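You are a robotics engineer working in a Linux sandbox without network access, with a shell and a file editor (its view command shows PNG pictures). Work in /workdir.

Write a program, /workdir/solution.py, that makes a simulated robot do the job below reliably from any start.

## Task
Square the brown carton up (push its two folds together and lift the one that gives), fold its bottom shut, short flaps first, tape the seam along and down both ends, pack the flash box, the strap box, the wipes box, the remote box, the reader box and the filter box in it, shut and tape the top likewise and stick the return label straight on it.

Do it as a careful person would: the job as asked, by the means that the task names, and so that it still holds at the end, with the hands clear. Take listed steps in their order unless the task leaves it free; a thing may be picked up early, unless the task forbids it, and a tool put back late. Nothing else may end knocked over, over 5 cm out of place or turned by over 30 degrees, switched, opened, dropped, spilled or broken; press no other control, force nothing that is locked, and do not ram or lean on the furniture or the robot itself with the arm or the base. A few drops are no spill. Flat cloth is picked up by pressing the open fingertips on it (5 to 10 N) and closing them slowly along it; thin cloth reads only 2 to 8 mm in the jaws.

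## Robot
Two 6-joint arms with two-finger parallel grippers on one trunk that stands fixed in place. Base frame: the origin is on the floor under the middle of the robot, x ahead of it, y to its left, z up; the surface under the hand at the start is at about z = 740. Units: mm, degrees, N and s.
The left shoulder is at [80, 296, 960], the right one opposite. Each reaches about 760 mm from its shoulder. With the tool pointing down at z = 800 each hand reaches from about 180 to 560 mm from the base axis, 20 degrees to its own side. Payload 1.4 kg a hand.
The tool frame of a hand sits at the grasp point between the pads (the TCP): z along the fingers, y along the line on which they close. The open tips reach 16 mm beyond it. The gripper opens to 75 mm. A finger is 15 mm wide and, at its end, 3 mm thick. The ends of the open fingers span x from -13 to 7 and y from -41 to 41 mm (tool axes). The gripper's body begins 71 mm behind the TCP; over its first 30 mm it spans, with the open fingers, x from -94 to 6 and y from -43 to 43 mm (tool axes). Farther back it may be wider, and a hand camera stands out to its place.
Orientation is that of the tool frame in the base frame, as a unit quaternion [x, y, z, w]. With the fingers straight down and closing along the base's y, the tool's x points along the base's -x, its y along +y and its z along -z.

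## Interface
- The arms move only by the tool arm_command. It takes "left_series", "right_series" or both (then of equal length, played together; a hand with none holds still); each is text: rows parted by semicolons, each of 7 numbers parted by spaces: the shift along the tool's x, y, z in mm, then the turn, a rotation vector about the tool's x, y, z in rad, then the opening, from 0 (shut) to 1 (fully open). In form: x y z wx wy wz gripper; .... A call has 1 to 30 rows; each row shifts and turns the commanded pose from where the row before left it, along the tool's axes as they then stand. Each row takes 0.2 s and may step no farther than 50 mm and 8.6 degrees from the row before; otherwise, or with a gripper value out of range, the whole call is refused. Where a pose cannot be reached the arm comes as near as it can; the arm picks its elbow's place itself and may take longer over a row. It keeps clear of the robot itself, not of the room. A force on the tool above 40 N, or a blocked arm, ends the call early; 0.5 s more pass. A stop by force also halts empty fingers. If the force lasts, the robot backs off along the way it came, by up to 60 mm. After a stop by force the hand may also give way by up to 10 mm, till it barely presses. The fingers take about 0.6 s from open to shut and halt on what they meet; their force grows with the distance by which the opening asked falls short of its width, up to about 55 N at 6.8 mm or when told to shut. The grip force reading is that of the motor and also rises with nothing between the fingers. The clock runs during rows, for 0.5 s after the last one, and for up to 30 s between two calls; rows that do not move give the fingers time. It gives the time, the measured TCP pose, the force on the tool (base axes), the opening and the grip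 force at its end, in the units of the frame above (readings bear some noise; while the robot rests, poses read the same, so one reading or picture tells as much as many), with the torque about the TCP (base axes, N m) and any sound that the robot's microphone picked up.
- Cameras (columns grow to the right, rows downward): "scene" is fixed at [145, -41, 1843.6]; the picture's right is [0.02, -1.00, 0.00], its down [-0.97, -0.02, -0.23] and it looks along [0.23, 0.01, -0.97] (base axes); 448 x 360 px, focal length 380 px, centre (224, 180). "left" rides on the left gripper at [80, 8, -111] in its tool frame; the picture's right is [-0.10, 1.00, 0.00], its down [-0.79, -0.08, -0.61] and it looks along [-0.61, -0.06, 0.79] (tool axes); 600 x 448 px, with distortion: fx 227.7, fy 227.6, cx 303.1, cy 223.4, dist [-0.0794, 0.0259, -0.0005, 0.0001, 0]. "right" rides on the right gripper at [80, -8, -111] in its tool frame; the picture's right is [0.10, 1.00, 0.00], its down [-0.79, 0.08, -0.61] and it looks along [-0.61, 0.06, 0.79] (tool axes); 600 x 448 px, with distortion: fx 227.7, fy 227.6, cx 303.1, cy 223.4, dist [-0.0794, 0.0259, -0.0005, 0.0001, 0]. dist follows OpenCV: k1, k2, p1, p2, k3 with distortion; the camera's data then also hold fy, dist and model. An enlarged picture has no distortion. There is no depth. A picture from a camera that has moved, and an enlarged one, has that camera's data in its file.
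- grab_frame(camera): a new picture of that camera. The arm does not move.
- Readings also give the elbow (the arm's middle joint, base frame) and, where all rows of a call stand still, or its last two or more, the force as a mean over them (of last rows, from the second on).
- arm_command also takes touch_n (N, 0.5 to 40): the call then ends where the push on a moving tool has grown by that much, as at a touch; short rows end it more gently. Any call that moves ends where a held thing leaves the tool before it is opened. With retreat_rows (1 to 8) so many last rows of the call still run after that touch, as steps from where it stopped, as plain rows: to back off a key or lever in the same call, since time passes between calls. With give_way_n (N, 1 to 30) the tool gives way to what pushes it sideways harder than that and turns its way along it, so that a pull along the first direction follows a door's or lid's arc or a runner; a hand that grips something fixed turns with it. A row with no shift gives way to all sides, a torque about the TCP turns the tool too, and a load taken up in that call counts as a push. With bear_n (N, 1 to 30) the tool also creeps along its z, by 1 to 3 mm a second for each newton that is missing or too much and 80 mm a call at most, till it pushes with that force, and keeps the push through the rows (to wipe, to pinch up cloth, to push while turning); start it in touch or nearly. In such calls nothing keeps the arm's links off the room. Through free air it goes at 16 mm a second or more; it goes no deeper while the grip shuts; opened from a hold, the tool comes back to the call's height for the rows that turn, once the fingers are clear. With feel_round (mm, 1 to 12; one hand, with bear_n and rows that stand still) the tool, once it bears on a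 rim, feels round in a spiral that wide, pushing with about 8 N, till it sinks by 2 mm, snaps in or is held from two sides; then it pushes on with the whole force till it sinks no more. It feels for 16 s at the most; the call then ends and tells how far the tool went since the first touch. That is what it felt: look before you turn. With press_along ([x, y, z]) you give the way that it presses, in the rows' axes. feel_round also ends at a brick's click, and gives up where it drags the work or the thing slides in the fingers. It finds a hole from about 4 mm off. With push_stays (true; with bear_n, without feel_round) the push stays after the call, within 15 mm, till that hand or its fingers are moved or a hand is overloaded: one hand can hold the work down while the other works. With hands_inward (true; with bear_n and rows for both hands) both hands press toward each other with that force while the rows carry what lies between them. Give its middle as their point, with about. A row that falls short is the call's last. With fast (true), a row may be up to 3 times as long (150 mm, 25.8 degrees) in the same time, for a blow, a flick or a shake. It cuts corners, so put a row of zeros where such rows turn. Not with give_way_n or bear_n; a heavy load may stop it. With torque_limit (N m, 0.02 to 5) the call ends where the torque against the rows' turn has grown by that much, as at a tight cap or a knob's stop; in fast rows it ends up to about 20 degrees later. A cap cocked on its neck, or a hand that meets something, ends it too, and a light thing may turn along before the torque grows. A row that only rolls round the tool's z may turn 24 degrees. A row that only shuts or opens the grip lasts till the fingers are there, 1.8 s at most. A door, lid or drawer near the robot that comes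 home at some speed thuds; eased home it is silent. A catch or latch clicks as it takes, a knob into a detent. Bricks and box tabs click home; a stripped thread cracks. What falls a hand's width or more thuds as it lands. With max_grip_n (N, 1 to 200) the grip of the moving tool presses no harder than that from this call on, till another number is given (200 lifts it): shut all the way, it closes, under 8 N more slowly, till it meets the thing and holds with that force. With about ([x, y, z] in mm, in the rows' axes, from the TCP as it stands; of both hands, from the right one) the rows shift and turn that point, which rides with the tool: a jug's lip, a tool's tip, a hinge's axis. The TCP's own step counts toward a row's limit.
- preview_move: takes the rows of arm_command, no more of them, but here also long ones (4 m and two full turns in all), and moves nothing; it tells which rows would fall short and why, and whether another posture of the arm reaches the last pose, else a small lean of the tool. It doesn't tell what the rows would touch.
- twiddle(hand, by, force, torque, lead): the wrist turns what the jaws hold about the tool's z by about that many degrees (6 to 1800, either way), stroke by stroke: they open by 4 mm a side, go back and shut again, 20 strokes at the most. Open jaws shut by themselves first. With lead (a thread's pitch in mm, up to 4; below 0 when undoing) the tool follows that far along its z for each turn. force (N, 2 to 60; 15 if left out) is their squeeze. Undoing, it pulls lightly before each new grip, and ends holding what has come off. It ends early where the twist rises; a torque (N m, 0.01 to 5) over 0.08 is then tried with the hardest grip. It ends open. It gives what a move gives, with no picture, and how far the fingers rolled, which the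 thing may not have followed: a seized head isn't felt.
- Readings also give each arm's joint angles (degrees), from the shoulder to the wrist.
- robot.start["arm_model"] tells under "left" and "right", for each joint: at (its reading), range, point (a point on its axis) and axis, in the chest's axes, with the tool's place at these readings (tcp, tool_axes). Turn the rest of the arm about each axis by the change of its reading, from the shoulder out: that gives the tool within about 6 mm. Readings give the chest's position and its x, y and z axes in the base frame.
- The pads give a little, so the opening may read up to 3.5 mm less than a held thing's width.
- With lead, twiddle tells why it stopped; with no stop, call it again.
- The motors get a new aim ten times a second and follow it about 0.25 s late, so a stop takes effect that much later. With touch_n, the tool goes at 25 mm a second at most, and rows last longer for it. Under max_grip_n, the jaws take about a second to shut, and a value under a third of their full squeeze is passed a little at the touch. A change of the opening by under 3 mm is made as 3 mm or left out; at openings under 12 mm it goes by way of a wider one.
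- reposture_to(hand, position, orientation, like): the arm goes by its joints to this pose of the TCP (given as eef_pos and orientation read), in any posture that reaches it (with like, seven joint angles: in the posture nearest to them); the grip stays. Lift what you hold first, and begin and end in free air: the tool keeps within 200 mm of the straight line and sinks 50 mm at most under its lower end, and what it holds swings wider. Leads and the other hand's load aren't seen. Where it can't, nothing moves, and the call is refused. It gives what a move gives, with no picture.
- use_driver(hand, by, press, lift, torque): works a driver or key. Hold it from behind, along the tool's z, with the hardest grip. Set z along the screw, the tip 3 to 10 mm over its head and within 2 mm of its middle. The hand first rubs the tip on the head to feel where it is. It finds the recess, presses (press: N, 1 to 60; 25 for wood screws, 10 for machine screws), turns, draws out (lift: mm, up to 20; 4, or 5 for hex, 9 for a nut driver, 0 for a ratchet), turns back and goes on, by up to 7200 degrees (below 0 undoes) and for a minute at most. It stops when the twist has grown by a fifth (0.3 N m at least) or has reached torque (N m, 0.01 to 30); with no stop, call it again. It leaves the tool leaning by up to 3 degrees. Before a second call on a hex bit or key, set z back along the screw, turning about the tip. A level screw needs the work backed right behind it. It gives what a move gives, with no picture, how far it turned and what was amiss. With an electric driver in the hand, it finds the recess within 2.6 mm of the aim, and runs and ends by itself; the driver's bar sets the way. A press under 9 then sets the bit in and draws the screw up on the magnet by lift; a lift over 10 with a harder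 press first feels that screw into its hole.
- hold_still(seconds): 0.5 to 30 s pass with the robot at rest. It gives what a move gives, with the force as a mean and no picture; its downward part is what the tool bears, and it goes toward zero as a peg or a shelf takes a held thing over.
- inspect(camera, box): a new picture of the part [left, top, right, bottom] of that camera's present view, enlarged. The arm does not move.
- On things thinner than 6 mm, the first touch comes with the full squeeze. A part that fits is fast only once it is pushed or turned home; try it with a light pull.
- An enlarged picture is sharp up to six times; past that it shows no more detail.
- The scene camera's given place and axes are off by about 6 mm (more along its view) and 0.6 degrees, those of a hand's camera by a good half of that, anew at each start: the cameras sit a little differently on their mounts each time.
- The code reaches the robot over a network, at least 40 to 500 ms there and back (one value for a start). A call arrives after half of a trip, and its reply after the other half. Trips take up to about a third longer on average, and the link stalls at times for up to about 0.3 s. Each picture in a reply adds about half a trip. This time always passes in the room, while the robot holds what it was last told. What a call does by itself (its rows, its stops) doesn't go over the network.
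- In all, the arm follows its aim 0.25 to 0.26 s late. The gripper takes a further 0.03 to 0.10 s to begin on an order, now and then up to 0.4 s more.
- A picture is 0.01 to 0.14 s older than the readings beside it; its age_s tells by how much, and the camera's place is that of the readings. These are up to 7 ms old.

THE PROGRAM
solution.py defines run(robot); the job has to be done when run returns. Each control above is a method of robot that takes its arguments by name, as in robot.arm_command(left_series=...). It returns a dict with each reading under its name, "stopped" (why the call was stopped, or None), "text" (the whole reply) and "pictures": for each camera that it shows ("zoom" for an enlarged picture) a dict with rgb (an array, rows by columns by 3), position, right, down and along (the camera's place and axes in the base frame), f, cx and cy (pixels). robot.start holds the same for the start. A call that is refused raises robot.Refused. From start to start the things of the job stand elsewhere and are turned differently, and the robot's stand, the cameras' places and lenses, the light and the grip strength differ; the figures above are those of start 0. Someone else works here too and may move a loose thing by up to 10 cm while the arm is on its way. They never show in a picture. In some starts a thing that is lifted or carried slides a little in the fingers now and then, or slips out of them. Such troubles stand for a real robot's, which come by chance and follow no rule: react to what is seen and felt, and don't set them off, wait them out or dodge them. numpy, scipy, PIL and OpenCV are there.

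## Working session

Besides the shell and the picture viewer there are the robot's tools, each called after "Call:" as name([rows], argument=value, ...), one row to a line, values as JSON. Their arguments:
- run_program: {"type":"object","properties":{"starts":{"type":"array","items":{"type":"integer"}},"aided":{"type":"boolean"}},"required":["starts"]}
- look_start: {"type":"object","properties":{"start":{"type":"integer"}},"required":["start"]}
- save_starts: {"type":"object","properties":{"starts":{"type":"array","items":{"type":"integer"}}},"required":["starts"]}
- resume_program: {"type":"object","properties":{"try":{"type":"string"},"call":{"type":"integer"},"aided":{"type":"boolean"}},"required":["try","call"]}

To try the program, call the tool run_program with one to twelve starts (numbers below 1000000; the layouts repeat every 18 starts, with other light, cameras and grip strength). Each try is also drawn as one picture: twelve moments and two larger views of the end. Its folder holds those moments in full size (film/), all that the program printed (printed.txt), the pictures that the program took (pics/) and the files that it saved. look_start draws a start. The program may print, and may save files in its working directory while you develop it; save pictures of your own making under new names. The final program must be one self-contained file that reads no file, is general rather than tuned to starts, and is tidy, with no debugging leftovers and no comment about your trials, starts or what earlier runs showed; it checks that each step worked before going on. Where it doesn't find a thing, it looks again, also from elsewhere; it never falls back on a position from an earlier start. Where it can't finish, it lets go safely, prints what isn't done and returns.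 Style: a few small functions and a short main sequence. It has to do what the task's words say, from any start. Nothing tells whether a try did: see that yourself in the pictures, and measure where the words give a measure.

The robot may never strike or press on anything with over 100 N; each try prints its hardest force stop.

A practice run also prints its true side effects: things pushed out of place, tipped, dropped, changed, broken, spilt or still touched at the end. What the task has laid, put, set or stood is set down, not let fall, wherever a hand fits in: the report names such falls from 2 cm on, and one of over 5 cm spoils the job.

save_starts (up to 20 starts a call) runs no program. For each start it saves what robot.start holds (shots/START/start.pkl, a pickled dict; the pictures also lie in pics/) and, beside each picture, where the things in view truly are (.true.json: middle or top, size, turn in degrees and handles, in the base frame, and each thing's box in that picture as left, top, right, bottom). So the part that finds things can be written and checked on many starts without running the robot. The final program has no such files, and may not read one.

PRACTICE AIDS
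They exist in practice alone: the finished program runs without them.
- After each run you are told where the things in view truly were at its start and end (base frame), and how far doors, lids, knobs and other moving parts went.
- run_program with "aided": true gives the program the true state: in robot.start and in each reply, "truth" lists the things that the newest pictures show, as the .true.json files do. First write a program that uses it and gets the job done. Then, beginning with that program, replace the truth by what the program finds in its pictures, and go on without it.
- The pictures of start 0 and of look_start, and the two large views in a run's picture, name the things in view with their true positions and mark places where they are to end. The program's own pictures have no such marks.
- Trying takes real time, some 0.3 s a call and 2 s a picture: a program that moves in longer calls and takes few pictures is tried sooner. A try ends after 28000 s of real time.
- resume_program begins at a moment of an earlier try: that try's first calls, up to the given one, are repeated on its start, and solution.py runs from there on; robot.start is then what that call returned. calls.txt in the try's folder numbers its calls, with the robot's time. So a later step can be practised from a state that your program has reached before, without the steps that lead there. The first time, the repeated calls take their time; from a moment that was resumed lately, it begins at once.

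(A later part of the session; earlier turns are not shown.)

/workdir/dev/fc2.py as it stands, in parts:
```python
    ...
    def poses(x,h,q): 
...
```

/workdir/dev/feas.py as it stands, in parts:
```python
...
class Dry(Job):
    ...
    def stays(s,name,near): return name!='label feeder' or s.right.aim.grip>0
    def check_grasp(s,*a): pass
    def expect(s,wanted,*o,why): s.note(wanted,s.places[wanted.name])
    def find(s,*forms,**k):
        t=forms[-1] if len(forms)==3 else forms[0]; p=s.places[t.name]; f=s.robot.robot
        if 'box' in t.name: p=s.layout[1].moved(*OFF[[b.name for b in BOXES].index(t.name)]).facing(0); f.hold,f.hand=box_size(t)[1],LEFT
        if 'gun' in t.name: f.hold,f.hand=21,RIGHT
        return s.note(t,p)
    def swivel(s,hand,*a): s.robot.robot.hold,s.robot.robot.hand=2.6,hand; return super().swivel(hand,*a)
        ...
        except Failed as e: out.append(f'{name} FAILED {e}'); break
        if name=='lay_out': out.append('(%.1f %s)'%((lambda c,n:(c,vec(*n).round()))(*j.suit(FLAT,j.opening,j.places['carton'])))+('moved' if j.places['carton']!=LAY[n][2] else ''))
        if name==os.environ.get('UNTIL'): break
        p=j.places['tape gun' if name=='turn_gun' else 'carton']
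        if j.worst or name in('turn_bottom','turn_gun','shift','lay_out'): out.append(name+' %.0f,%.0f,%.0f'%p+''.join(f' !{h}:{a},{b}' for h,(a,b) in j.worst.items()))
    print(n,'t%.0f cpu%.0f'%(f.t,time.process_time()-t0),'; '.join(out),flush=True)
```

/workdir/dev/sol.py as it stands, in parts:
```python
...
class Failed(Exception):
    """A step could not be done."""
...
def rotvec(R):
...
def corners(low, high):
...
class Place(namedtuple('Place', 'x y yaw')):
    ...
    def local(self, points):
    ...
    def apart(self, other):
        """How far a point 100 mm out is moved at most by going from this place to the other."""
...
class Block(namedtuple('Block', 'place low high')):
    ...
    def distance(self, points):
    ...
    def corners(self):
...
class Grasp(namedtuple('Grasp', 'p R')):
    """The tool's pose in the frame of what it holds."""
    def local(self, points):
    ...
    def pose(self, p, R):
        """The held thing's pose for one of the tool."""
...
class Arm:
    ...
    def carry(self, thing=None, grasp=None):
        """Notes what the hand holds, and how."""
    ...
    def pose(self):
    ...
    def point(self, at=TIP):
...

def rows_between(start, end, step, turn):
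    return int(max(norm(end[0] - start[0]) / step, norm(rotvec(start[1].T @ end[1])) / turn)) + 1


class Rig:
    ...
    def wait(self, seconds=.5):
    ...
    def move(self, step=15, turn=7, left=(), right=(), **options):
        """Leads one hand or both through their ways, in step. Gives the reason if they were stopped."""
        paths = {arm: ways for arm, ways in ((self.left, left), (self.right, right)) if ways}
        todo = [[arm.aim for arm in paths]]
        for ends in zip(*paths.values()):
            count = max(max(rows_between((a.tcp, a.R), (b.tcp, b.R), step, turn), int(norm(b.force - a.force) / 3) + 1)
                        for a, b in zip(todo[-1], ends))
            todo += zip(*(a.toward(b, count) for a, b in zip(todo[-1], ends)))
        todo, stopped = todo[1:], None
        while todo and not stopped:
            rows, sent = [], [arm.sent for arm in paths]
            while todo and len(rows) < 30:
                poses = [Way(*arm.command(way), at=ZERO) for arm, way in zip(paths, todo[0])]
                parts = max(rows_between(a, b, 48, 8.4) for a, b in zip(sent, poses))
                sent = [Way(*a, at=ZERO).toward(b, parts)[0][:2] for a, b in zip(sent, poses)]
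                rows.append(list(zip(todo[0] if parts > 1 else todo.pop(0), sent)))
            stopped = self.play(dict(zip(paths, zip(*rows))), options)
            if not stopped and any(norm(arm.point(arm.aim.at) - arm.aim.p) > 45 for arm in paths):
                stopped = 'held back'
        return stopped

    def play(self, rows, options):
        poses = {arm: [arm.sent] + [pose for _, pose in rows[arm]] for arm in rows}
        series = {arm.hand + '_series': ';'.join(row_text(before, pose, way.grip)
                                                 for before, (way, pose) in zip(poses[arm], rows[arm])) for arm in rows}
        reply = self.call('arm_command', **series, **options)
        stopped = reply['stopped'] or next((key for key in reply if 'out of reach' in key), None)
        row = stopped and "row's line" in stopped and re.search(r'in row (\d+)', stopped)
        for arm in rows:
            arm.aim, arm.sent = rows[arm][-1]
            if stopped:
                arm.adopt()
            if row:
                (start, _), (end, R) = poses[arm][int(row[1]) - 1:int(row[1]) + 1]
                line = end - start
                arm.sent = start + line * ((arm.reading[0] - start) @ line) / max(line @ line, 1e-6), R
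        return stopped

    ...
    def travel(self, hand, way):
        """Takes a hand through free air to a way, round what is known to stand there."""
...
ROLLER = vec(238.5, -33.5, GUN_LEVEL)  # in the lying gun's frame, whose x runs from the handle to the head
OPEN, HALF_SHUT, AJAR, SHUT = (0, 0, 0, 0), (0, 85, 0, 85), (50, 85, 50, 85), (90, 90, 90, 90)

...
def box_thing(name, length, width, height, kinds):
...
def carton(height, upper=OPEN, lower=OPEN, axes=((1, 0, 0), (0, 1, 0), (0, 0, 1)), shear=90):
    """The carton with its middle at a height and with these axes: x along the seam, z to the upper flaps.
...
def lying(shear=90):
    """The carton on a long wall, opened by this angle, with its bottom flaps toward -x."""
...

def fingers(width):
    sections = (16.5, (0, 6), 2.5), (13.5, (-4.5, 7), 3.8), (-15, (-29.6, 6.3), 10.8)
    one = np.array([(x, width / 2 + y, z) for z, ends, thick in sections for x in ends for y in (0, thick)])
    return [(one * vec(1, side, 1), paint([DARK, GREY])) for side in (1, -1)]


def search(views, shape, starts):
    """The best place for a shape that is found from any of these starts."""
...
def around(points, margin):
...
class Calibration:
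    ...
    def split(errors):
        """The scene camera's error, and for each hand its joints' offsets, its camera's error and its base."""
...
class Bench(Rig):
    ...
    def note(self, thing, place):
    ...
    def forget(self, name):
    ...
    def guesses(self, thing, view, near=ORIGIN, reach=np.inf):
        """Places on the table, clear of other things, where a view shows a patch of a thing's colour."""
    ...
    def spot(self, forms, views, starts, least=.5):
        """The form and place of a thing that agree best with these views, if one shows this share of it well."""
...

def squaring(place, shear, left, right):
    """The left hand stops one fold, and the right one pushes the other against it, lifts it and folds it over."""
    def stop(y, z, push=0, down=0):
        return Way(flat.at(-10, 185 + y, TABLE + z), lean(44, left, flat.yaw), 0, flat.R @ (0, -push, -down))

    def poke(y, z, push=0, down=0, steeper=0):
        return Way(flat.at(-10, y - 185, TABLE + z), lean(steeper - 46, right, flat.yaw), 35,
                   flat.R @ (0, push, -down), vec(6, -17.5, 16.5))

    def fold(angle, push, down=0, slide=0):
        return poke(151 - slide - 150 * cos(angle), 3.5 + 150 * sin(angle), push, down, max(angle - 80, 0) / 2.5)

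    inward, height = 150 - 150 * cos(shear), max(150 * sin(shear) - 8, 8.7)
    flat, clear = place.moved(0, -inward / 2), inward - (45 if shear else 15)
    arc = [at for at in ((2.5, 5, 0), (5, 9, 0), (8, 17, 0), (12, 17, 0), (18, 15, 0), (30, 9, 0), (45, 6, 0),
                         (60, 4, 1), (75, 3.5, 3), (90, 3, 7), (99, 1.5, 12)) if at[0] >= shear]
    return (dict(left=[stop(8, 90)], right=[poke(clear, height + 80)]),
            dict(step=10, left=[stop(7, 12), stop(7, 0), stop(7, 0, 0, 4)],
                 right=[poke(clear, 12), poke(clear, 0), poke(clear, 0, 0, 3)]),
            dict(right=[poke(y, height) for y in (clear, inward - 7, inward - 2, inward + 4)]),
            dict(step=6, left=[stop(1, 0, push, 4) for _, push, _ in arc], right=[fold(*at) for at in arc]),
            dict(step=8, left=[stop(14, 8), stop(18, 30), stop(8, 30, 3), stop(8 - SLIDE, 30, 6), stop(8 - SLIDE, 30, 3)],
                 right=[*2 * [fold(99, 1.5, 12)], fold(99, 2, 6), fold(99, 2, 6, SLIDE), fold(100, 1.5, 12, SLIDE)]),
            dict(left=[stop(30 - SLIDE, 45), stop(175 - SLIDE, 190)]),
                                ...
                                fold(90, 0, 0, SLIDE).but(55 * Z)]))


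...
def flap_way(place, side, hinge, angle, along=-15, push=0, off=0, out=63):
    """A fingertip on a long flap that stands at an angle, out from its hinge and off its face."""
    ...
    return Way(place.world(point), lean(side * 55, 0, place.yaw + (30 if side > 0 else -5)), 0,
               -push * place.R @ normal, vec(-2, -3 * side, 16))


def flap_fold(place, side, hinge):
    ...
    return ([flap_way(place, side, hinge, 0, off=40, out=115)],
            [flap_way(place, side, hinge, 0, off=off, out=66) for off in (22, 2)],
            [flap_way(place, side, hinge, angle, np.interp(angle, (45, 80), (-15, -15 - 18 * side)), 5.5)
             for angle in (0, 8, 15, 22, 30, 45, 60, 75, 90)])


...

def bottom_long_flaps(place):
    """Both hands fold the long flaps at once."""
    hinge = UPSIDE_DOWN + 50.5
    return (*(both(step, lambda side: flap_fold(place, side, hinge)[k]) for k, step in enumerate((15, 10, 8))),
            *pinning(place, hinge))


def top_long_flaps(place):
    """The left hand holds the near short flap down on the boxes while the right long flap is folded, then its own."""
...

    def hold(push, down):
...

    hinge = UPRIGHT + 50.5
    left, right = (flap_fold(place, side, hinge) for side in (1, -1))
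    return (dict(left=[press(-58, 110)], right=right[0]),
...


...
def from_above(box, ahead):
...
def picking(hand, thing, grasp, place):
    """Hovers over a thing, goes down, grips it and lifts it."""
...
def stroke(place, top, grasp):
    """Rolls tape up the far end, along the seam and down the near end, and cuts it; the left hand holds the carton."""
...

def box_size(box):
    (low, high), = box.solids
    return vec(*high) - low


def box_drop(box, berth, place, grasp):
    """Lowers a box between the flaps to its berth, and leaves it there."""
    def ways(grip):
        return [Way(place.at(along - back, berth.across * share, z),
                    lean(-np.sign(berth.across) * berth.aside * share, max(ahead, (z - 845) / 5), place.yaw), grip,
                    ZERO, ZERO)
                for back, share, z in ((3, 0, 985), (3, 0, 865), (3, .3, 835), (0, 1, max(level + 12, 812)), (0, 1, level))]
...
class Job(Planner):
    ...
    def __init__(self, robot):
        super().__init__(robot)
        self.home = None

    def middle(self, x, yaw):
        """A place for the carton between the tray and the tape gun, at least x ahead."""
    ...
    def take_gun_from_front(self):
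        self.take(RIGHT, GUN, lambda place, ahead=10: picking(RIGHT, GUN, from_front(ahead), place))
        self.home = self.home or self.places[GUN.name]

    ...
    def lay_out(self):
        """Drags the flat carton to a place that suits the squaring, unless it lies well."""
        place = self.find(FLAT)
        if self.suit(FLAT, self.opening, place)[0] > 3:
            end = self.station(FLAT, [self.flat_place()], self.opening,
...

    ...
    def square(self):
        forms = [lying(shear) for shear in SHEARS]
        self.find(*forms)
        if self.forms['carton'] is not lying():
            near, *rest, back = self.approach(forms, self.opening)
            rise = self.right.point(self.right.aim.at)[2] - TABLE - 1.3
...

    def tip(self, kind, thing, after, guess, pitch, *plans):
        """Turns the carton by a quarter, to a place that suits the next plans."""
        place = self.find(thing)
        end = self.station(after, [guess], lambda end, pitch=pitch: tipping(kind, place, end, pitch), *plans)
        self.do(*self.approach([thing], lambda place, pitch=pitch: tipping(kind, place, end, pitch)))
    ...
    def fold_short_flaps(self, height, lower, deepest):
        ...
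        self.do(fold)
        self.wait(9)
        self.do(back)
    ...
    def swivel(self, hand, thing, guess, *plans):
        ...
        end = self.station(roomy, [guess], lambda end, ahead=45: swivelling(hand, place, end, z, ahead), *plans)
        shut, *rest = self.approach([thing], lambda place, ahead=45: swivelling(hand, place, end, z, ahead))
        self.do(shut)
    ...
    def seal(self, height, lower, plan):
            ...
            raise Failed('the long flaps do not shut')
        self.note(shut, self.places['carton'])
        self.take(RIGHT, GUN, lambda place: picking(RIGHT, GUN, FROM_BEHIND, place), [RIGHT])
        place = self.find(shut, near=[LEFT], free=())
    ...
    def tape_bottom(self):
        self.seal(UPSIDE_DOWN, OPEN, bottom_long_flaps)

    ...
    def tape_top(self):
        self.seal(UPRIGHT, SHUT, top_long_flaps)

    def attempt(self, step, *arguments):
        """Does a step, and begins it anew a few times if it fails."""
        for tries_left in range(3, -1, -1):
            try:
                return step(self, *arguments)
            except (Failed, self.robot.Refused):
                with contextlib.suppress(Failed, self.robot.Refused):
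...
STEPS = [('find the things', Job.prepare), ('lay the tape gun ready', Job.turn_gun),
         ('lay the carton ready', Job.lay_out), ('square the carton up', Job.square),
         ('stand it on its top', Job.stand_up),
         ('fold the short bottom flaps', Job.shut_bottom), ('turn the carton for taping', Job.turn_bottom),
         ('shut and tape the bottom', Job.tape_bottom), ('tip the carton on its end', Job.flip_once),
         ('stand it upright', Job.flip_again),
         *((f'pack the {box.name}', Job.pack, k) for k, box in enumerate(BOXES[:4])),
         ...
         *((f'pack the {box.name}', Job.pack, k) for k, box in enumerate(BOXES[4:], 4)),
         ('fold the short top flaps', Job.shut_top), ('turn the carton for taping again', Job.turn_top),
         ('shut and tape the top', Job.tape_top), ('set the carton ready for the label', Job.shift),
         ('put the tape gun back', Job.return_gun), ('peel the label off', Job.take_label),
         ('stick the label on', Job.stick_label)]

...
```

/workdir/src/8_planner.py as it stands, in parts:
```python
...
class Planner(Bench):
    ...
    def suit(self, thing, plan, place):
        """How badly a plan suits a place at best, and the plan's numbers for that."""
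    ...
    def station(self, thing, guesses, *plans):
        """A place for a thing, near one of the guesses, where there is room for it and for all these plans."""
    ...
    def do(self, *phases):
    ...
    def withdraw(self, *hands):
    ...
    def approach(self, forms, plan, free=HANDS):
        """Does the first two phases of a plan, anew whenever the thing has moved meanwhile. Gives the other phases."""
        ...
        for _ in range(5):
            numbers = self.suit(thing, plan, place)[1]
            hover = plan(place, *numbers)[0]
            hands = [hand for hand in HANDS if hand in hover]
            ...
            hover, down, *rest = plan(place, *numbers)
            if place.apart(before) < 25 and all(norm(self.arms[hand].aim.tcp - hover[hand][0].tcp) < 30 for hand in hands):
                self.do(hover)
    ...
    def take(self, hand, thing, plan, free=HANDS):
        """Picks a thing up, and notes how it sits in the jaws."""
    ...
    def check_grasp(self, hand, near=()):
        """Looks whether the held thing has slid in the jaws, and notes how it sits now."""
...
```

View /workdir/pics/m.png

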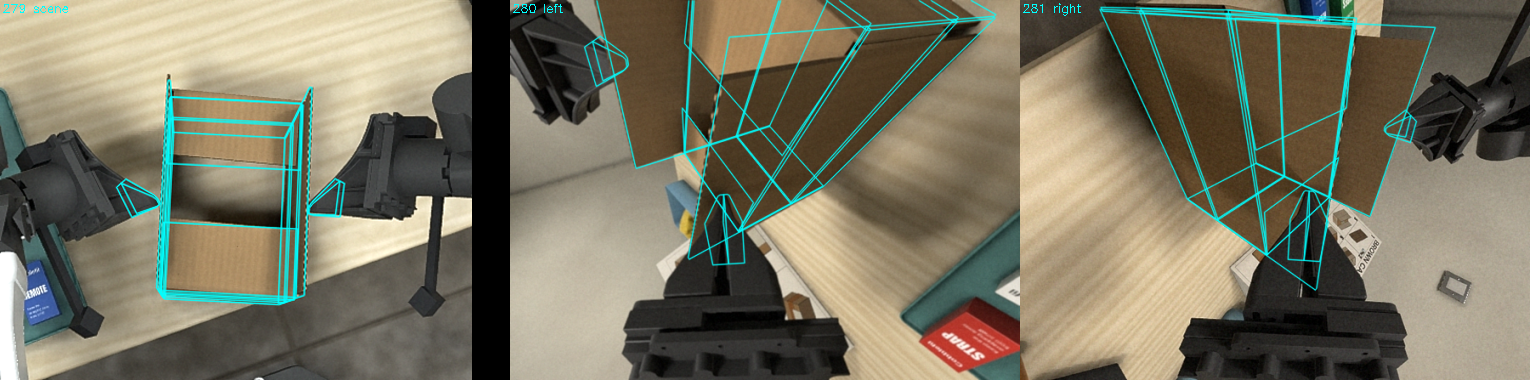

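```bash
cd /workdir; grep -h -E '^@.*(shut_bottom|turn_bottom|shut_top|turn_top|seal).*f=' runs/108_start0/log.txt runs/110_start1/log.txt | cut -c1-150 | awk 'NR%2' | head -14; V='travel|^@' tools/ll 1 '=== turn_bottom' 12 | cut -c1-120; V='travel|^@' tools/ll 1 '=== turn_top' 22 | cut -c1-120; grep -E '^(\?|GRASP|>>)' runs/110_start1/log.txt | cut -c1-190
```

```text
@224 turn_bottom/swivel/find carton [296.9 -17.5 -87.7] lw=87 rbf=87 in[292. -14. 911.] -88.0
@250 seal/approach/find carton [434.1 -28.3 -23.6] lbf=88 lw=87 rbf=86 in[431. -30. 911.] -23.0
@303 seal/expect/find carton [431.6 -36.3 -22.6] fbf=90 lbf=90 lw=89 in[428. -37. 911.] -22.0
@603 seal/approach/find carton [439.1 -20.8 -25.8] lbf=90 ltf=63 lw=89 rtf=90 in[438. -23. 748.] -25.0
@661 seal/expect/find carton [440.6 -23.8 -24.3] bbf=90 btf=90 ltf=90 in[438. -24. 748.] -24.0
@264 turn_bottom/swivel/find carton [429.7 89.3 -18.2] lbf=86 lw=87 rbf=87 in[434. 91. 911.] -18.0
@267 seal/approach/find carton [428.7 89.3 -18.2] lbf=86 lw=87 in[434. 91. 911.] -18.0
@298 tape_bottom/seal/find carton [423.7 89.3 -18.2] bbf=89 fbf=90 lbf=90 lw=91 rbf=90 in[434. 87. 911.] -19.0
@596 turn_top/swivel/find carton [429.5 72.5 -17.6] fbf=90 ltf=60 lw=91 rtf=88 in[440. 74. 748.] -18.0
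@635 tape_top/seal/find carton [427. 73.5 -18.8] btf=90 ftf=89 lbf=90 ltf=90 lw=91 in[439. 74. 748.] -18.0
=== turn_bottom call 265 t=433.4 cpu 45 wall 518
#274 t=443.8 tape_bottom/seal/approach l p[452.9 202.7 1031.3] e[1.9 -1.6 -0.7] F[-1.5 -0.7 -0.2] w0.0 
#274 t=443.8 tape_bottom/seal/approach r p[374.2 -11.3 1029.9] e[-1 2.6 -2.1] F[0.6 0 0.5] w0.0 
#275 t=447.3 tape_bottom/seal/approach l p[442.3 169 981.9] e[3.7 0.6 -1.1] F[1.7 1.6 -0.1] w0.0 
#275 t=447.3 tape_bottom/seal/approach r p[385.7 21.7 980.7] e[-1.9 -0.3 -2.3] F[-0.9 -1.6 -0.7] w0.0 
#280 t=453.9 tape_bottom/seal l p[406.4 114 920.3] e[6.8 2.5 1.8] F[-0.1 1.3 8.1] w0.0 
#280 t=453.9 tape_bottom/seal r p[416.8 83.3 919] e[-9.7 4.4 0.5] F[-0.9 -1.3 6.4] w0.0 
#281 t=456.7 tape_bottom/seal l p[389.4 91.4 918.1] e[4.5 1.3 -0.9] F[1.9 1.7 14.3] w0.0 
#282 t=459.1 tape_bottom/seal r p[407.1 32.6 1003.7] e[-1.9 3.8 -4.8] F[0.2 0.4 -1.2] w0.0 
#289 t=469.0 seal/take/approach r p[256.2 -335.5 829.2] e[-2.1 4.3 -0.9] F[0 0 0.6] w60.2 
#290 t=472.8 seal/take/approach r p[259.9 -346.5 751.4] e[-0.4 4.7 1.3] F[0.8 -1.3 0.2] w60.2 
#294 t=475.3 tape_bottom/seal/take r p[257.7 -347.3 750.8] e[-2.6 3.9 0.7] F[0.3 0.1 0.6] w21.8 
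=== turn_top call 597 t=1010.7 cpu 79 wall 1222
#606 t=1022.1 tape_top/seal/approach l p[385.5 116.8 955.7] e[2.3 -1 2.7] F[-0.4 -0.2 0.4] w0.0 
#606 t=1022.1 tape_top/seal/approach r p[375.1 -28.1 958.6] e[-2.5 3.8 0.6] F[1.4 0.6 -0.7] w0.0 
#607 t=1024.7 tape_top/seal/approach l p[386.2 115.8 908.2] e[3 -1.9 5.2] F[-0.2 -0.6 0.5] w0.0 
#612 t=1029.8 tape_top/seal l p[384.5 114.9 824.3] e[-6.2 -0.2 -1.7] F[-0.3 0.1 13.8] w0.0 
#613 t=1032.2 tape_top/seal r p[386 6.5 909] e[-3.8 2.5 0] F[-0.7 -1 1.5] w0.0 
#614 t=1037.7 tape_top/seal l p[384.5 112.9 824.3] e[-6.2 -2.3 -1.7] F[1.5 2.6 11.5] w0.0 
#614 t=1037.7 tape_top/seal r p[416.3 63.7 840.6] e[-21.8 11.2 -3.9] F[-5.2 1.2 15.9] w0.0 
#615 t=1044.3 tape_top/seal l p[453.8 179.3 941.8] e[4 -0.6 3.4] F[-0.5 -0.4 0.6] w0.0 
#616 t=1045.9 tape_top/seal l p[445.5 151.4 907] e[5.6 0.6 -2] F[1.2 0.4 0] w0.0 
#617 t=1050.5 tape_top/seal l p[413 95.9 846.1] e[11.6 2.3 1.6] F[1.5 1.6 6.1] w0.0 
#617 t=1050.5 tape_top/seal r p[416.8 63.8 842.1] e[-21.3 11.3 -2.4] F[-2.8 0.6 12.2] w0.0 
#618 t=1053.5 tape_top/seal l p[395.2 74.9 844] e[8.5 2.7 -1] F[1.9 2.4 11.8] w0.0 
#619 t=1056.5 tape_top/seal r p[410.7 15.2 933.7] e[-0.5 4.3 -0.8] F[0.3 1.5 -0.4] w0.0 
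#626 t=1066.1 seal/take/approach r p[259.5 -328.9 828.8] e[0.4 4.8 -1.3] F[-0.2 0.5 0.8] w60.2 
#627 t=1069.9 seal/take/approach r p[261 -340.7 750.1] e[-0.3 4.4 -0] F[0.7 0.3 0.1] w60.2 
#631 t=1072.5 tape_top/seal/take r p[260.3 -341.2 750] e[-0.9 4 -0] F[0.2 0.3 1.9] w21.8 
#632 t=1074.9 tape_top/seal/take r p[258.9 -332.4 838.8] e[-0.2 1.3 -1.3] F[0 0.7 -4.5] w21.8 
GRASP@639 tape gun [-0.5 -0 0] [-0 0.7 -0] true-was [-0.1 4.6 3.5] true-now [-0.5 4.2 3.9] tilt 90 age 0
#640 t=1084.5 tape_top/seal l p[395.1 74.8 844.5] e[10.5 1.6 -0.5] F[1.9 1.5 12.3] w0.0 
#640 t=1084.5 tape_top/seal r p[560 33.5 900.4] e[-9 8.4 0.4] F[-2.1 -0.4 -3.9] w21.8 
#641 t=1086.9 tape_top/seal r p[555.6 35.3 808.2] e[-3.9 7 4.2] F[-3.8 -1.6 -4.5] w21.8 
?109 prepare/find flash box rejected [392. 326.5 13.5] ['0.96/-0.14']
?111 prepare/find strap box rejected [510. 423. -4.5] ['0.24/0.05']
?113 prepare/find wipes box rejected [378. 326.5 2. ] ['0.96/0.01']
?115 prepare/find remote box rejected [390. 415.5 -33. ] ['0.95/-0.20']
?117 prepare/find reader box rejected [390. 414.5 -22.5] ['0.96/-0.13']
GRASP@137 tape gun [0.5 -0. 3. ] [0. -1.9 -0. ] true-was [5.4 1.7 -0.8] true-now [5.4 1.8 -2.3] tilt 2 age 0
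GRASP@302 tape gun [-1. -0. -0.] [0. -0.8 -0. ] true-was [-1.2 4. 3.6] true-now [-1.3 5. 4.5] tilt 90 age 0
GRASP@319 tape gun [1. -0. 4.] [-0. 4.5 0. ] true-was [4.4 5.1 -0.6] true-now [4.7 3.4 -0.5] tilt 2 age 0
GRASP@391 flash box [-0. 0. -1.] [0. 0.7 0. ] true-was [6. 1.5 -0.6] true-now [5.2 1.5 0.3] tilt 3 age 0
>> BOXES fla[58. 38. 767.]0/0
GRASP@418 strap box [-1. 0. -2.] [-0. -1.9 -0. ] true-was [5.6 1.4 -0.4] true-now [6. 1.4 1.8] tilt 4 age 0
>> BOXES fla[58. 38. 767.]0/0 str[57. -42. 763.]-1/0
GRASP@445 wipes box [-1. -0. 0.5] [0. 0. 0.] true-was [5.5 1.5 1. ] true-now [6.6 1.5 1.1] tilt 25 age 0
>> BOXES fla[59. 38. 767.]-1/0 str[57. -42. 763.]-2/0 wip[73. -46. 793.]0/0
GRASP@472 remote box [0.5 -0. 1. ] [0. -0.7 -0. ] true-was [6.1 1.3 2.6] true-now [6.2 1.3 1.6] tilt 30 age 0
>> BOXES fla[60. 39. 767.]-1/0 str[57. -41. 763.]-1/0 wip[72. -46. 793.]0/0 rem[67. 26. 800.]-6/0
GRASP@519 reader box [0.5 -0. 3.5] [0. 1.1 0. ] true-was [6. 1.1 1.2] true-now [5.9 0.2 -2.1] tilt 8 age 0
>> BOXES fla[-59. -39. 767.]-1/0 str[-57. 41. 763.]-2/0 wip[-71. 46. 793.]0/0 rem[-67. -26. 800.]-6/0 rea[50. 43. 758.]-4/0
GRASP@547 filter box [0.5 -0. 1. ] [-0. 1.1 0. ] true-was [6.8 0.6 -0.2] true-now [6.9 0.9 -1.3] tilt 8 age 0
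>> BOXES fla[-59. -40. 767.]0/0 str[-57. 40. 763.]-1/0 wip[-73. 44. 793.]0/0 rem[-67. -27. 800.]-6/0 rea[50. 44. 758.]-3/0 fil[52. -35. 757.]1/0
GRASP@639 tape gun [-0.5 -0. 0. ] [-0. 0.7 -0. ] true-was [-0.1 4.6 3.5] true-now [-0.5 4.2 3.9] tilt 90 age 0
GRASP@656 tape gun [-0. 0. 2.5] [-0. 1.1 -0. ] true-was [4.4 4.6 0.1] true-now [4.5 4.1 -1.3] tilt 1 age 0
GRASP@703 tape gun [1.5 -0. 4.5] [0. -0.4 -0. ] true-was [7.9 2.1 2.8] true-now [7.1 2. -1.5] tilt 1 age 0
GRASP@730 label [1. 0. -8.] [0. 0. 0.] true-was [52. 12.1 -37.6] true-now [45.4 9.4 -33.9] tilt 41 age 0
```

View /workdir/runs/110_start1/film.png

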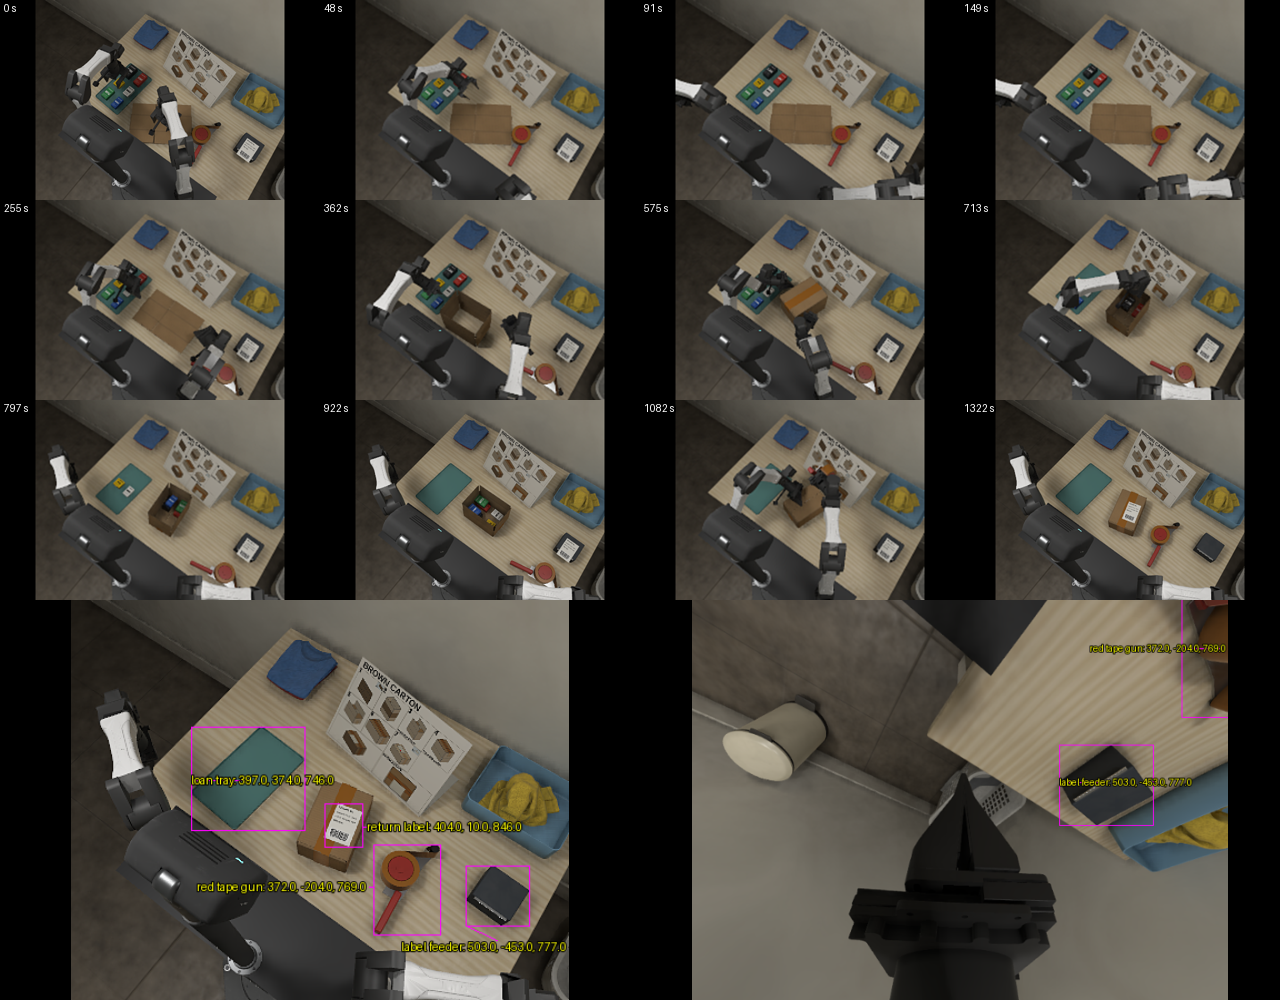

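```bash
cd /workdir; grep -l "left the tool" runs/*/log.txt runs/*/printed.txt 2>/dev/null; grep -h -B3 -A1 "left the tool" runs/*/log.txt runs/*/printed.txt 2>/dev/null | sed 's/  */ /g' | cut -c1-210 | head -24; grep -h GRASP runs/*/log.txt | awk '{print}' | python3 -c "
import sys,re
for l in sys.stdin:
    m=re.findall(r'\[([^]]*)\]',l)
    v=[list(map(float,x.split())) for x in m]
    if max(map(abs,v[0]))>5 or max(map(abs,v[1]))>5: print(l.strip()[:160])
"
```

```text
runs/079_start0/log.txt
runs/083_start0/log.txt
runs/093_start11/log.txt
runs/094_start11/log.txt
#230 t=437.2 j l tip[322.5 224.4 820.8] e[1.4 0.4 1.8] r[ 0.2 -0.3 -0.3] F[0.6 0.8 1. ] w64.9 q[ 15 18 118 44 90 18] 
#231 t=439.3 l tip[342. 223.5 751. ] e[ 0.9 -0.5 2. ] r[ 0.2 -0.3 -0.1] F[-1. 0. -0.2] w64.9 q[ 14 32 118 31 90 17] 
#232 t=441.9 l tip[341.6 224.6 749.5] e[0.6 0.6 0.5] r[ 0.1 -0.1 0. ] F[0.1 0.2 1.1] w40.1 q[ 14 32 118 31 90 17] 
#234 t=445.0 l tip[323.7 224.4 812.5] e[0. 0. 0.] r[0. 0. 0.] F[ 1.6 -0.2 -0.3] w28.9 q[ 14 20 119 42 90 18] row 7 (left hand): the held thing left the tool; the commanded pose is now the measured one 
#235 t=446.7 held l tip[323.7 225.1 812.1] e[-0. 0.7 -0.4] r[-0. -0.1 -0. ] F[ 0.1 -1. 0. ] w0.0 q[ 14 20 119 42 90 17] 
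--
#192 t=359.5 l tip[550.6 222.4 764. ] e[ 1.8 -1.5 1.1] r[-0.1 -0.3 -0.3] F[-2.2 -0.5 1.6] w68.0 q[10 45 93 15 94 12] 
#193 t=361.6 l tip[549.7 222.4 761.7] e[ 0.9 -1.6 -1.2] r[ 0.2 -0.2 -0.2] F[-1.2 0.6 -0.4] w42.8 q[10 45 93 14 95 12] 
#195 t=364.9 l tip[528.4 224.9 825.3] e[-0.2 0.9 -7.6] r[ 0.2 0.6 -0.4] F[ 1.3 -0.5 -0.5] w42.8 q[10 34 95 24 95 12] 
#196 t=367.4 j l tip[455.8 222.3 914.3] e[0. 0. 0.] r[0. 0. 0.] F[-0.3 0.8 -0.3] w15.3 q[ 13 13 105 36 96 15] row 6 (left hand): the held thing left the tool; the commanded pose is now the measured one 
#197 t=370.5 j l tip[471.3 4.7 967.2] e[-0. 0.9 1.2] r[-0.4 -0.2 -0.4] F[-2. 2.5 -1.5] w0.0 q[ 39 40 51 66 107 39] 
--
#151 t=228.4 square/do l p[446.9 298.4 741.9] e[-15.3 40.1 -0.2] F[-10.6 15.2 17.5] w0.0 q[12 43 108 18 25 -20] 
#151 t=228.4 square/do r p[557.6 44. 911.8] e[9.8 -2.8 12.7] F[1.8 -6.9 3.5] w35.1 q[30 40 76 10 -16 29] 
#152 t=230.9 square/do r p[554.7 38. 868.5] e[ 3.9 -19.9 -18.4] F[5.2 -5.9 5.1] w35.6 q[25 51 66 20 -28 32] 
#153 t=232.3 square/do l p[447.5 299.4 741.8] e[-0. 0. -0.] F[-0.9 1.5 0.5] w0.0 q[12 42 108 18 24 -19] stopped in row 1 (right hand): the held thing left the tool; the comma 
Traceback (most recent call last):
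--
#155 t=225.5 do r p[577.3 -9.9 807.5] e[-2.3 20.7 17.2] F[ 4.9 -10.6 1.6] w35.4 q[22 50 85 -6 -27 24] 
>> 2 bbf=-0 bw=178 fbf=0 lbf=0 lw=2 rbf=0 rw=2 front[515. 218. 765.] -66.0 tilt 12 in[468. 214. 840.]
 L [-32. 110.4 742.3] [-0.4 9.9 2.1] R [-22.8 -231.2 807.5] [ 0.6 -11.7 1.6]
#157 t=227.1 do l p[440.2 306.1 741.9] e[-0. 0. 0.] F[-0.4 -0.6 -0.4] w0.0 q[16 44 108 17 33 -13] stopped in row 3 (right hand): the held thing left the tool; the comma 
#157 t=227.1 do r p[575.8 -0.1 825.4] e[0. 0. 0.] F[0. -0.3 -0.3] w34.1 q[22 49 85 -6 -26 25] stopped in row 3 (right hand): the held thing left the tool; the comma 
Traceback (most recent call last):
GRASP@710 tape gun [-0.5 -0. 10. ] [0. 31.9 0. ] true-was [7.2 6.1 1.3] true-now [8.2 9.5 14.4] tilt 2 age 0
GRASP@845 tape gun [-1. -0. 8.] [0. 34.5 0. ] true-was [5.9 6.5 -0.7] true-now [9.3 17.1 24.7] tilt 4 age 0
GRASP@514 reader box [-7. 0. -2.] [0. 1.1 -0. ] true-was [-4.9 2.8 -3.6] true-now [-5.1 -2.2 1.4] tilt 9 age 0
GRASP@654 tape gun [-6.5 0. -1.5] [0. 0.8 0. ] true-was [-4. -4.6 -2.1] true-now [-5.2 1.9 -1.9] tilt 2 age 0
GRASP@730 label [2. 0. -6.] [0. 0. 0.] true-was [41.5 19.9 -37.6] true-now [37.3 16.1 -34.8] tilt 41 age 0
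GRASP@730 label [1. 0. -8.] [0. 0. 0.] true-was [52. 12.1 -37.6] true-now [45.4 9.4 -33.9] tilt 41 age 0
```

```bash
cd /workdir; tools/ed <<'E'
sub(("""            stopped = self.play(dict(zip(paths, zip(*rows))), options)
""","""            stopped = self.play(dict(zip(paths, zip(*rows))), options)
            if stopped and 'left the tool' in stopped and not any(arm.held for arm in paths):
                todo, stopped = [[way for way, _ in row] for row in rows[row_number(stopped) - 1:]] + todo, None
"""),
("""        row = stopped and "row's line" in stopped and re.search(r'in row (\\d+)', stopped)
""",""),
("""            if row:
                (start, _), (end, R) = poses[arm][int(row[1]) - 1:int(row[1]) + 1]
""","""            if stopped and "row's line" in stopped:
                (start, _), (end, R) = poses[arm][row_number(stopped) - 1:][:2]
"""),
("""def rows_between(""","""def row_number(stopped):
    return int(next(iter(re.findall(r'row (\\d+)', stopped)), 1))


def rows_between("""),
("OPEN, HALF_SHUT, AJAR, SHUT = (0, 0, 0, 0), (0, 85, 0, 85), (50, 85, 50, 85), (90, 90, 90, 90)",
 "OPEN, HALF_SHUT, SHUT = (0, 0, 0, 0), (0, 85, 0, 85), (90, 90, 90, 90)\nAJAR = (50, 85, 50, 85), (50, 85, 0, 85), (0, 85, 50, 85)"),
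("""def top_long_flaps(place):""","""def flaps_in_turn(place, hinge):"""),
("""    hinge = UPRIGHT + 50.5
    left, right""","""    left, right"""),
("""def bottom_long_flaps(place):
    \"\"\"Both hands fold the long flaps at once.\"\"\"
    hinge = UPSIDE_DOWN + 50.5
""","""def flaps_at_once(place, hinge):
    \"\"\"Each hand folds the long flap on its side, against the other one.\"\"\"
"""),
("""            [flap_way(place, side, hinge, 0, off=off, out=66) for off in (22, 2)],
            [flap_way(place, side, hinge, angle, np.interp(angle, (45, 80), (-15, -15 - 18 * side)), 5.5)
             for angle in (0, 8, 15, 22, 30, 45, 60, 75, 90)])""",
"""            [flap_way(place, side, hinge, 0, off=off, out=56) for off in (22, 2)],
            [flap_way(place, side, hinge, angle, np.interp(angle, (45, 80), (-15, -15 - 18 * side)), 5.5,
                      out=np.interp(angle, (15, 60), (56, 63))) for angle in (0, 8, 15, 22, 30, 45, 60, 75, 90)])"""),
("-push * place.R @ normal, vec(-2, -3 * side, 16))","-push * (place.R @ normal + cos(angle) * Z / 3), vec(-2, -3 * side, 16))"),
("""        self.home = None
""","""        self.home, self.again = None, False
"""),
("""        place = self.find(thing)
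        end = self.station(after, [guess]""","""        place = self.find(thing, *[after] * self.again)
        if self.forms['carton'] is not thing:
            return
        end = self.station(after, [guess]"""),
("""        shut, *rest = self.approach([thing], lambda place, ahead=45: swivelling""","""        if place.apart(end) < 20:
            return
        shut, *rest = self.approach([thing], lambda place, ahead=45: swivelling"""),
("""        for tries_left in range(3, -1, -1):
            try:
""","""        for tries_left in range(3, -1, -1):
            self.again = tries_left < 3
            try:
"""),
("""        self.find(*forms)
        if self.forms['carton'] is not lying():
""","""        self.find(*(forms if self.again else [FLAT]))
        if self.forms['carton'] is FLAT:
            self.lay_out()
        if self.forms['carton'] is not lying():
"""),
("self.approach(forms, self.opening)","self.approach([self.forms['carton']], self.opening)"),
("""        place = self.find(FLAT)
        if self.suit(FLAT, self.opening""","""        place = self.places['carton']
        if self.suit(FLAT, self.opening"""),
("('lay the carton ready', Job.lay_out), ('square the carton up', Job.square),\n         ","('square the carton up', Job.square), "),
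("""('fold the short bottom flaps', Job.shut_bottom), ('turn the carton for taping', Job.turn_bottom),
         ('shut and tape the bottom', Job.tape_bottom), ('tip the carton on its end', Job.flip_once),
         ('stand it upright', Job.flip_again),""","""('fold the short bottom flaps', Job.shut_bottom), ('shut and tape the bottom', Job.tape_bottom),
         ('tip the carton on its end', Job.flip_once), ('stand it upright', Job.flip_again),"""),
(""" ('turn the carton for taping again', Job.turn_top),
         ('shut and tape the top', Job.tape_top), ('set the carton ready for the label', Job.shift),
         ('put the tape gun back', Job.return_gun), ('peel the label off', Job.take_label),
         ('stick the label on', Job.stick_label)]""",""" ('shut and tape the top', Job.tape_top),
         ('set the carton ready for the label', Job.shift), ('put the tape gun back', Job.return_gun),
         ('peel the label off', Job.take_label), ('stick the label on', Job.stick_label)]"""),
("self.seal(UPSIDE_DOWN, OPEN, bottom_long_flaps)","self.seal(UPSIDE_DOWN, OPEN, flaps_at_once)"),
("self.seal(UPRIGHT, SHUT, top_long_flaps)","self.seal(UPRIGHT, SHUT, flaps_in_turn)"),
("self.wait(9)","self.wait(12)"),
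("self.take(RIGHT, GUN, lambda place, ahead=10","self.take(RIGHT, [GUN], lambda place, ahead=10"),
("""def box_size(box):
    (low, high), = box.solids
    return vec(*high) - low


""",""),
("""def fingers(width):""","""def box_size(box):
    (low, high), = box.solids
    return vec(*high) - low


def on_its_side(box):
    length, width, height = box_size(box)
    return box_thing(box.name.split()[0], length, height, width, box.clue[0])


def fingers(width):"""),
("""            if place.apart(before) < 25 and all(""","""            if place.apart(before) > 25 and self.suit(thing, plan, place)[0] > cost + 15:
                break
            if place.apart(before) < 25 and all("""),
("numbers = self.suit(thing, plan, place)[1]\n            hover = plan","cost, numbers = self.suit(thing, plan, place)\n            hover = plan"),
)
fn('turn_bottom','')
fn('turn_top','')
fn('choose','')
fn('take','''    def take(self, hand, forms, plan, free=HANDS):
        """Picks a thing up, and notes how it sits in the jaws."""
        arm = self.arms[hand]
        shut, up = self.approach(forms, plan, free)
        way, (p, R) = arm.aim, arm.pose()
        self.do(shut)
        thing = min(forms, key=lambda form: abs(arm.width - form.freight.width))
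        if abs(arm.width - thing.freight.width) > 5:
            raise Failed(f'the {thing.name} is not in the jaws')
        place = self.places[thing.name]
        self.forget(thing.name)
        arm.carry(thing, Grasp(place.local(p) * (1, 0, 1), place.R.T @ way.R @ rot(Y, rotvec(way.R.T @ R)[1])))
        self.do(up)
''')
fn('seal','''    def shut_long_flaps(self, height, lower, plan):
        """Folds the long flaps, however they stand, and leaves the left hand on them."""
        upright, shut, *_ = forms = [carton(height, upper, lower) for upper in (HALF_SHUT, SHUT, *AJAR)]
        self.find(*(forms if self.again else [upright]))
        form, hinge = self.forms['carton'], height + 50.5
        if form is upright:
            self.swivel(LEFT, upright, self.middle(450, -22), lambda place: plan(place, hinge),
                        lambda place: stroke(place, hinge + 2, FROM_BEHIND))
        else:
            plan = holding if form is shut else flaps_in_turn
        self.do(*self.approach([form], lambda place: plan(place, hinge)))
        if abs(self.left.point(self.left.aim.at)[2] - hinge) > 15:
            raise Failed('the long flaps do not shut')
        return self.note(shut, self.places['carton'])

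    def seal(self, height, lower, plan):
        """Shuts the long flaps and tapes the seam."""
        shut = carton(height, SHUT, lower)
        self.shut_long_flaps(height, lower, plan)
        self.take(RIGHT, [GUN], lambda place: picking(RIGHT, GUN, FROM_BEHIND, place), [RIGHT])
        place = self.find(shut, near=[LEFT], free=())
        self.travel(RIGHT, *stroke(place, height + 52.5, self.right.grasp)[0][RIGHT])
        self.check_grasp(RIGHT)
        self.heard = ''
        self.do(*stroke(place, height + 52.5, self.right.grasp))
        strips = [strip.count('rip') for strip in self.heard.split('snap')]
        self.attempt(Job.lay_gun)
        if max(strips[:-1], default=0) < 15:
            raise Failed('the tape has not gone on in one strip')
        self.expect(shut, carton(height, AJAR[0], lower), why='the tape does not hold')
''')
fn('pack','''    def in_carton(self, forms):
        """Tells whether a box was last over the carton and is not to be seen beside it."""
        (room,), place = self.blocks['carton'], self.places['carton']
        if room.distance(self.places[forms[0].name].at(0, 0, UPRIGHT)) > 30:
            return False
        view = self.view(around(room.corners(), 130))
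        beside = [guess for guess in self.guesses(forms[0], view, place, 240)
                  if room.distance(guess.at(0, 0, UPRIGHT)) > 10]
        found = self.spot(forms, [view], beside)
        if found:
            self.note(*found)
        else:
            self.forget(forms[0].name)
        return not found

    def pack(self, number):
        box, berth = BOXES[number], BERTHS[number]
        forms = [box, on_its_side(box)] if self.again else [box]
        if self.in_carton(forms):
            return
        self.take(LEFT, forms, lambda place, ahead=berth.take: picking(LEFT, box, from_above(box, ahead), place))
        self.hover(box_drop(self.left.held, berth, self.places['carton'], self.left.grasp)[0])
        self.check_grasp(LEFT)
        place = self.find(TO_FOLD, near=[LEFT], free=[RIGHT])
        hover, lower, let_go, back = box_drop(self.left.held, berth, place, self.left.grasp)
        self.do(hover, lower)
        self.wait()
        self.left.carry()
        self.places[box.name] = place
        self.do(let_go, back)
        self.withdraw()
        if not self.in_carton(forms):
            raise Failed(f'the {box.name} is not in the carton')
''')
sub(("        return self.note(shut, self.places['carton'])\n","        self.note(shut, self.places['carton'])\n"))
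E
sed -i "s/if name=='lay_out'/if name=='lay_outx'/; s/name in('turn_bottom','turn_gun','shift','lay_out')/name in('tape_bottom','turn_gun','shift','square')/; s/t=forms\[-1\] if len(forms)==3 else forms\[0\]/t=forms[0]/; s/    def check_grasp(s,\*a): pass/    def check_grasp(s,*a): pass\n    def in_carton(s,forms): return s.places[forms[0].name]==s.places['carton']/" dev/feas.py; cd dev; (python3 feas.py 1 9 > /tmp/f1 &  python3 feas.py 5 3 > /tmp/f2; wait); cat /tmp/f1 /tmp/f2; grep -n "recover" -A16 ../src/8_planner.py | head -5
```

```text
1 t229 cpu6 turn_gun 256,-301,-81; square 409,42,1; shut_bottom 279,91,-86 !x:6,links; tape_bottom FAILED the long flaps do not shut
9 t234 cpu6 turn_gun 400,-572,66; square 532,-23,9; tape_bottom FAILED the long flaps do not shut
5 t259 cpu7 turn_gun 274,-384,-100; square 372,-5,3; shut_bottom 326,-3,-90 !x:9,links; tape_bottom FAILED the long flaps do not shut
3 t239 cpu6 turn_gun 340,-434,61; square 533,88,11; tape_bottom FAILED the long flaps do not shut
149:    def recover(self):
150-        """Eases off, lifts the hands clear, sets down what they carry and draws them back."""
151-        for hand, arm in self.arms.items():
152-            if arm.held and not self.holds(hand):
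153-                self.note(arm.held, Place(*arm.point()[:2], self.places[arm.held.name].yaw))
```

```bash
cd /workdir; ls; wc -l src/*.py; cat tools/build; cat dev/exp_main.py; cat solution.py; cat dev/cfg.json
```

```text
dev
pics
runs
shots
solution.py
src
start0
tools
  236 src/1_arm.py
  233 src/2_rig.py
  215 src/3_see.py
  131 src/4_things.py
   73 src/5_calib.py
  192 src/6_bench.py
  278 src/7_plans.py
  162 src/8_planner.py
  300 src/9_job.py
 1820 total
#!/bin/bash
cd /workdir; cat src/[0-9]*.py > dev/sol.py
from hooks import *
import json
def key(s): return s[1].__name__+''.join(map(str,s[2:]))
def run(robot):
    cfg=json.load(open('/workdir/dev/cfg.json')); G.peeks=cfg.get('peeks',()); keys=[key(s) for s in STEPS]; first=0
    if robot.start['t']>0: job,name=restore(robot); first=keys.index({'pack_four':'pack3'}.get(name,name))+1
    else: job=Job(robot)
    G.job=job
    for s in STEPS[first:]:
        job.attempt(*s[1:])
        if s[1].__name__=='pack': robot.grab_frame(camera='left'); robot.grab_frame(camera='scene'); log('>> BOXES',boxes_line())
        save(job,key(s))
        if key(s)==cfg['until']: break
import sys, traceback; sys.path.insert(0,'/workdir/dev')
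import hooks, exp
def run(robot):
    try: exp.run(hooks.Spy(robot))
    except Exception: hooks.log('EXC',' < '.join(f'{f.name}:{f.lineno}' for f in traceback.extract_tb(sys.exc_info()[2])[:1:-1]),traceback.format_exc().strip().split('\n')[-1])
{"until":"stick_label","peeks":[]}
```

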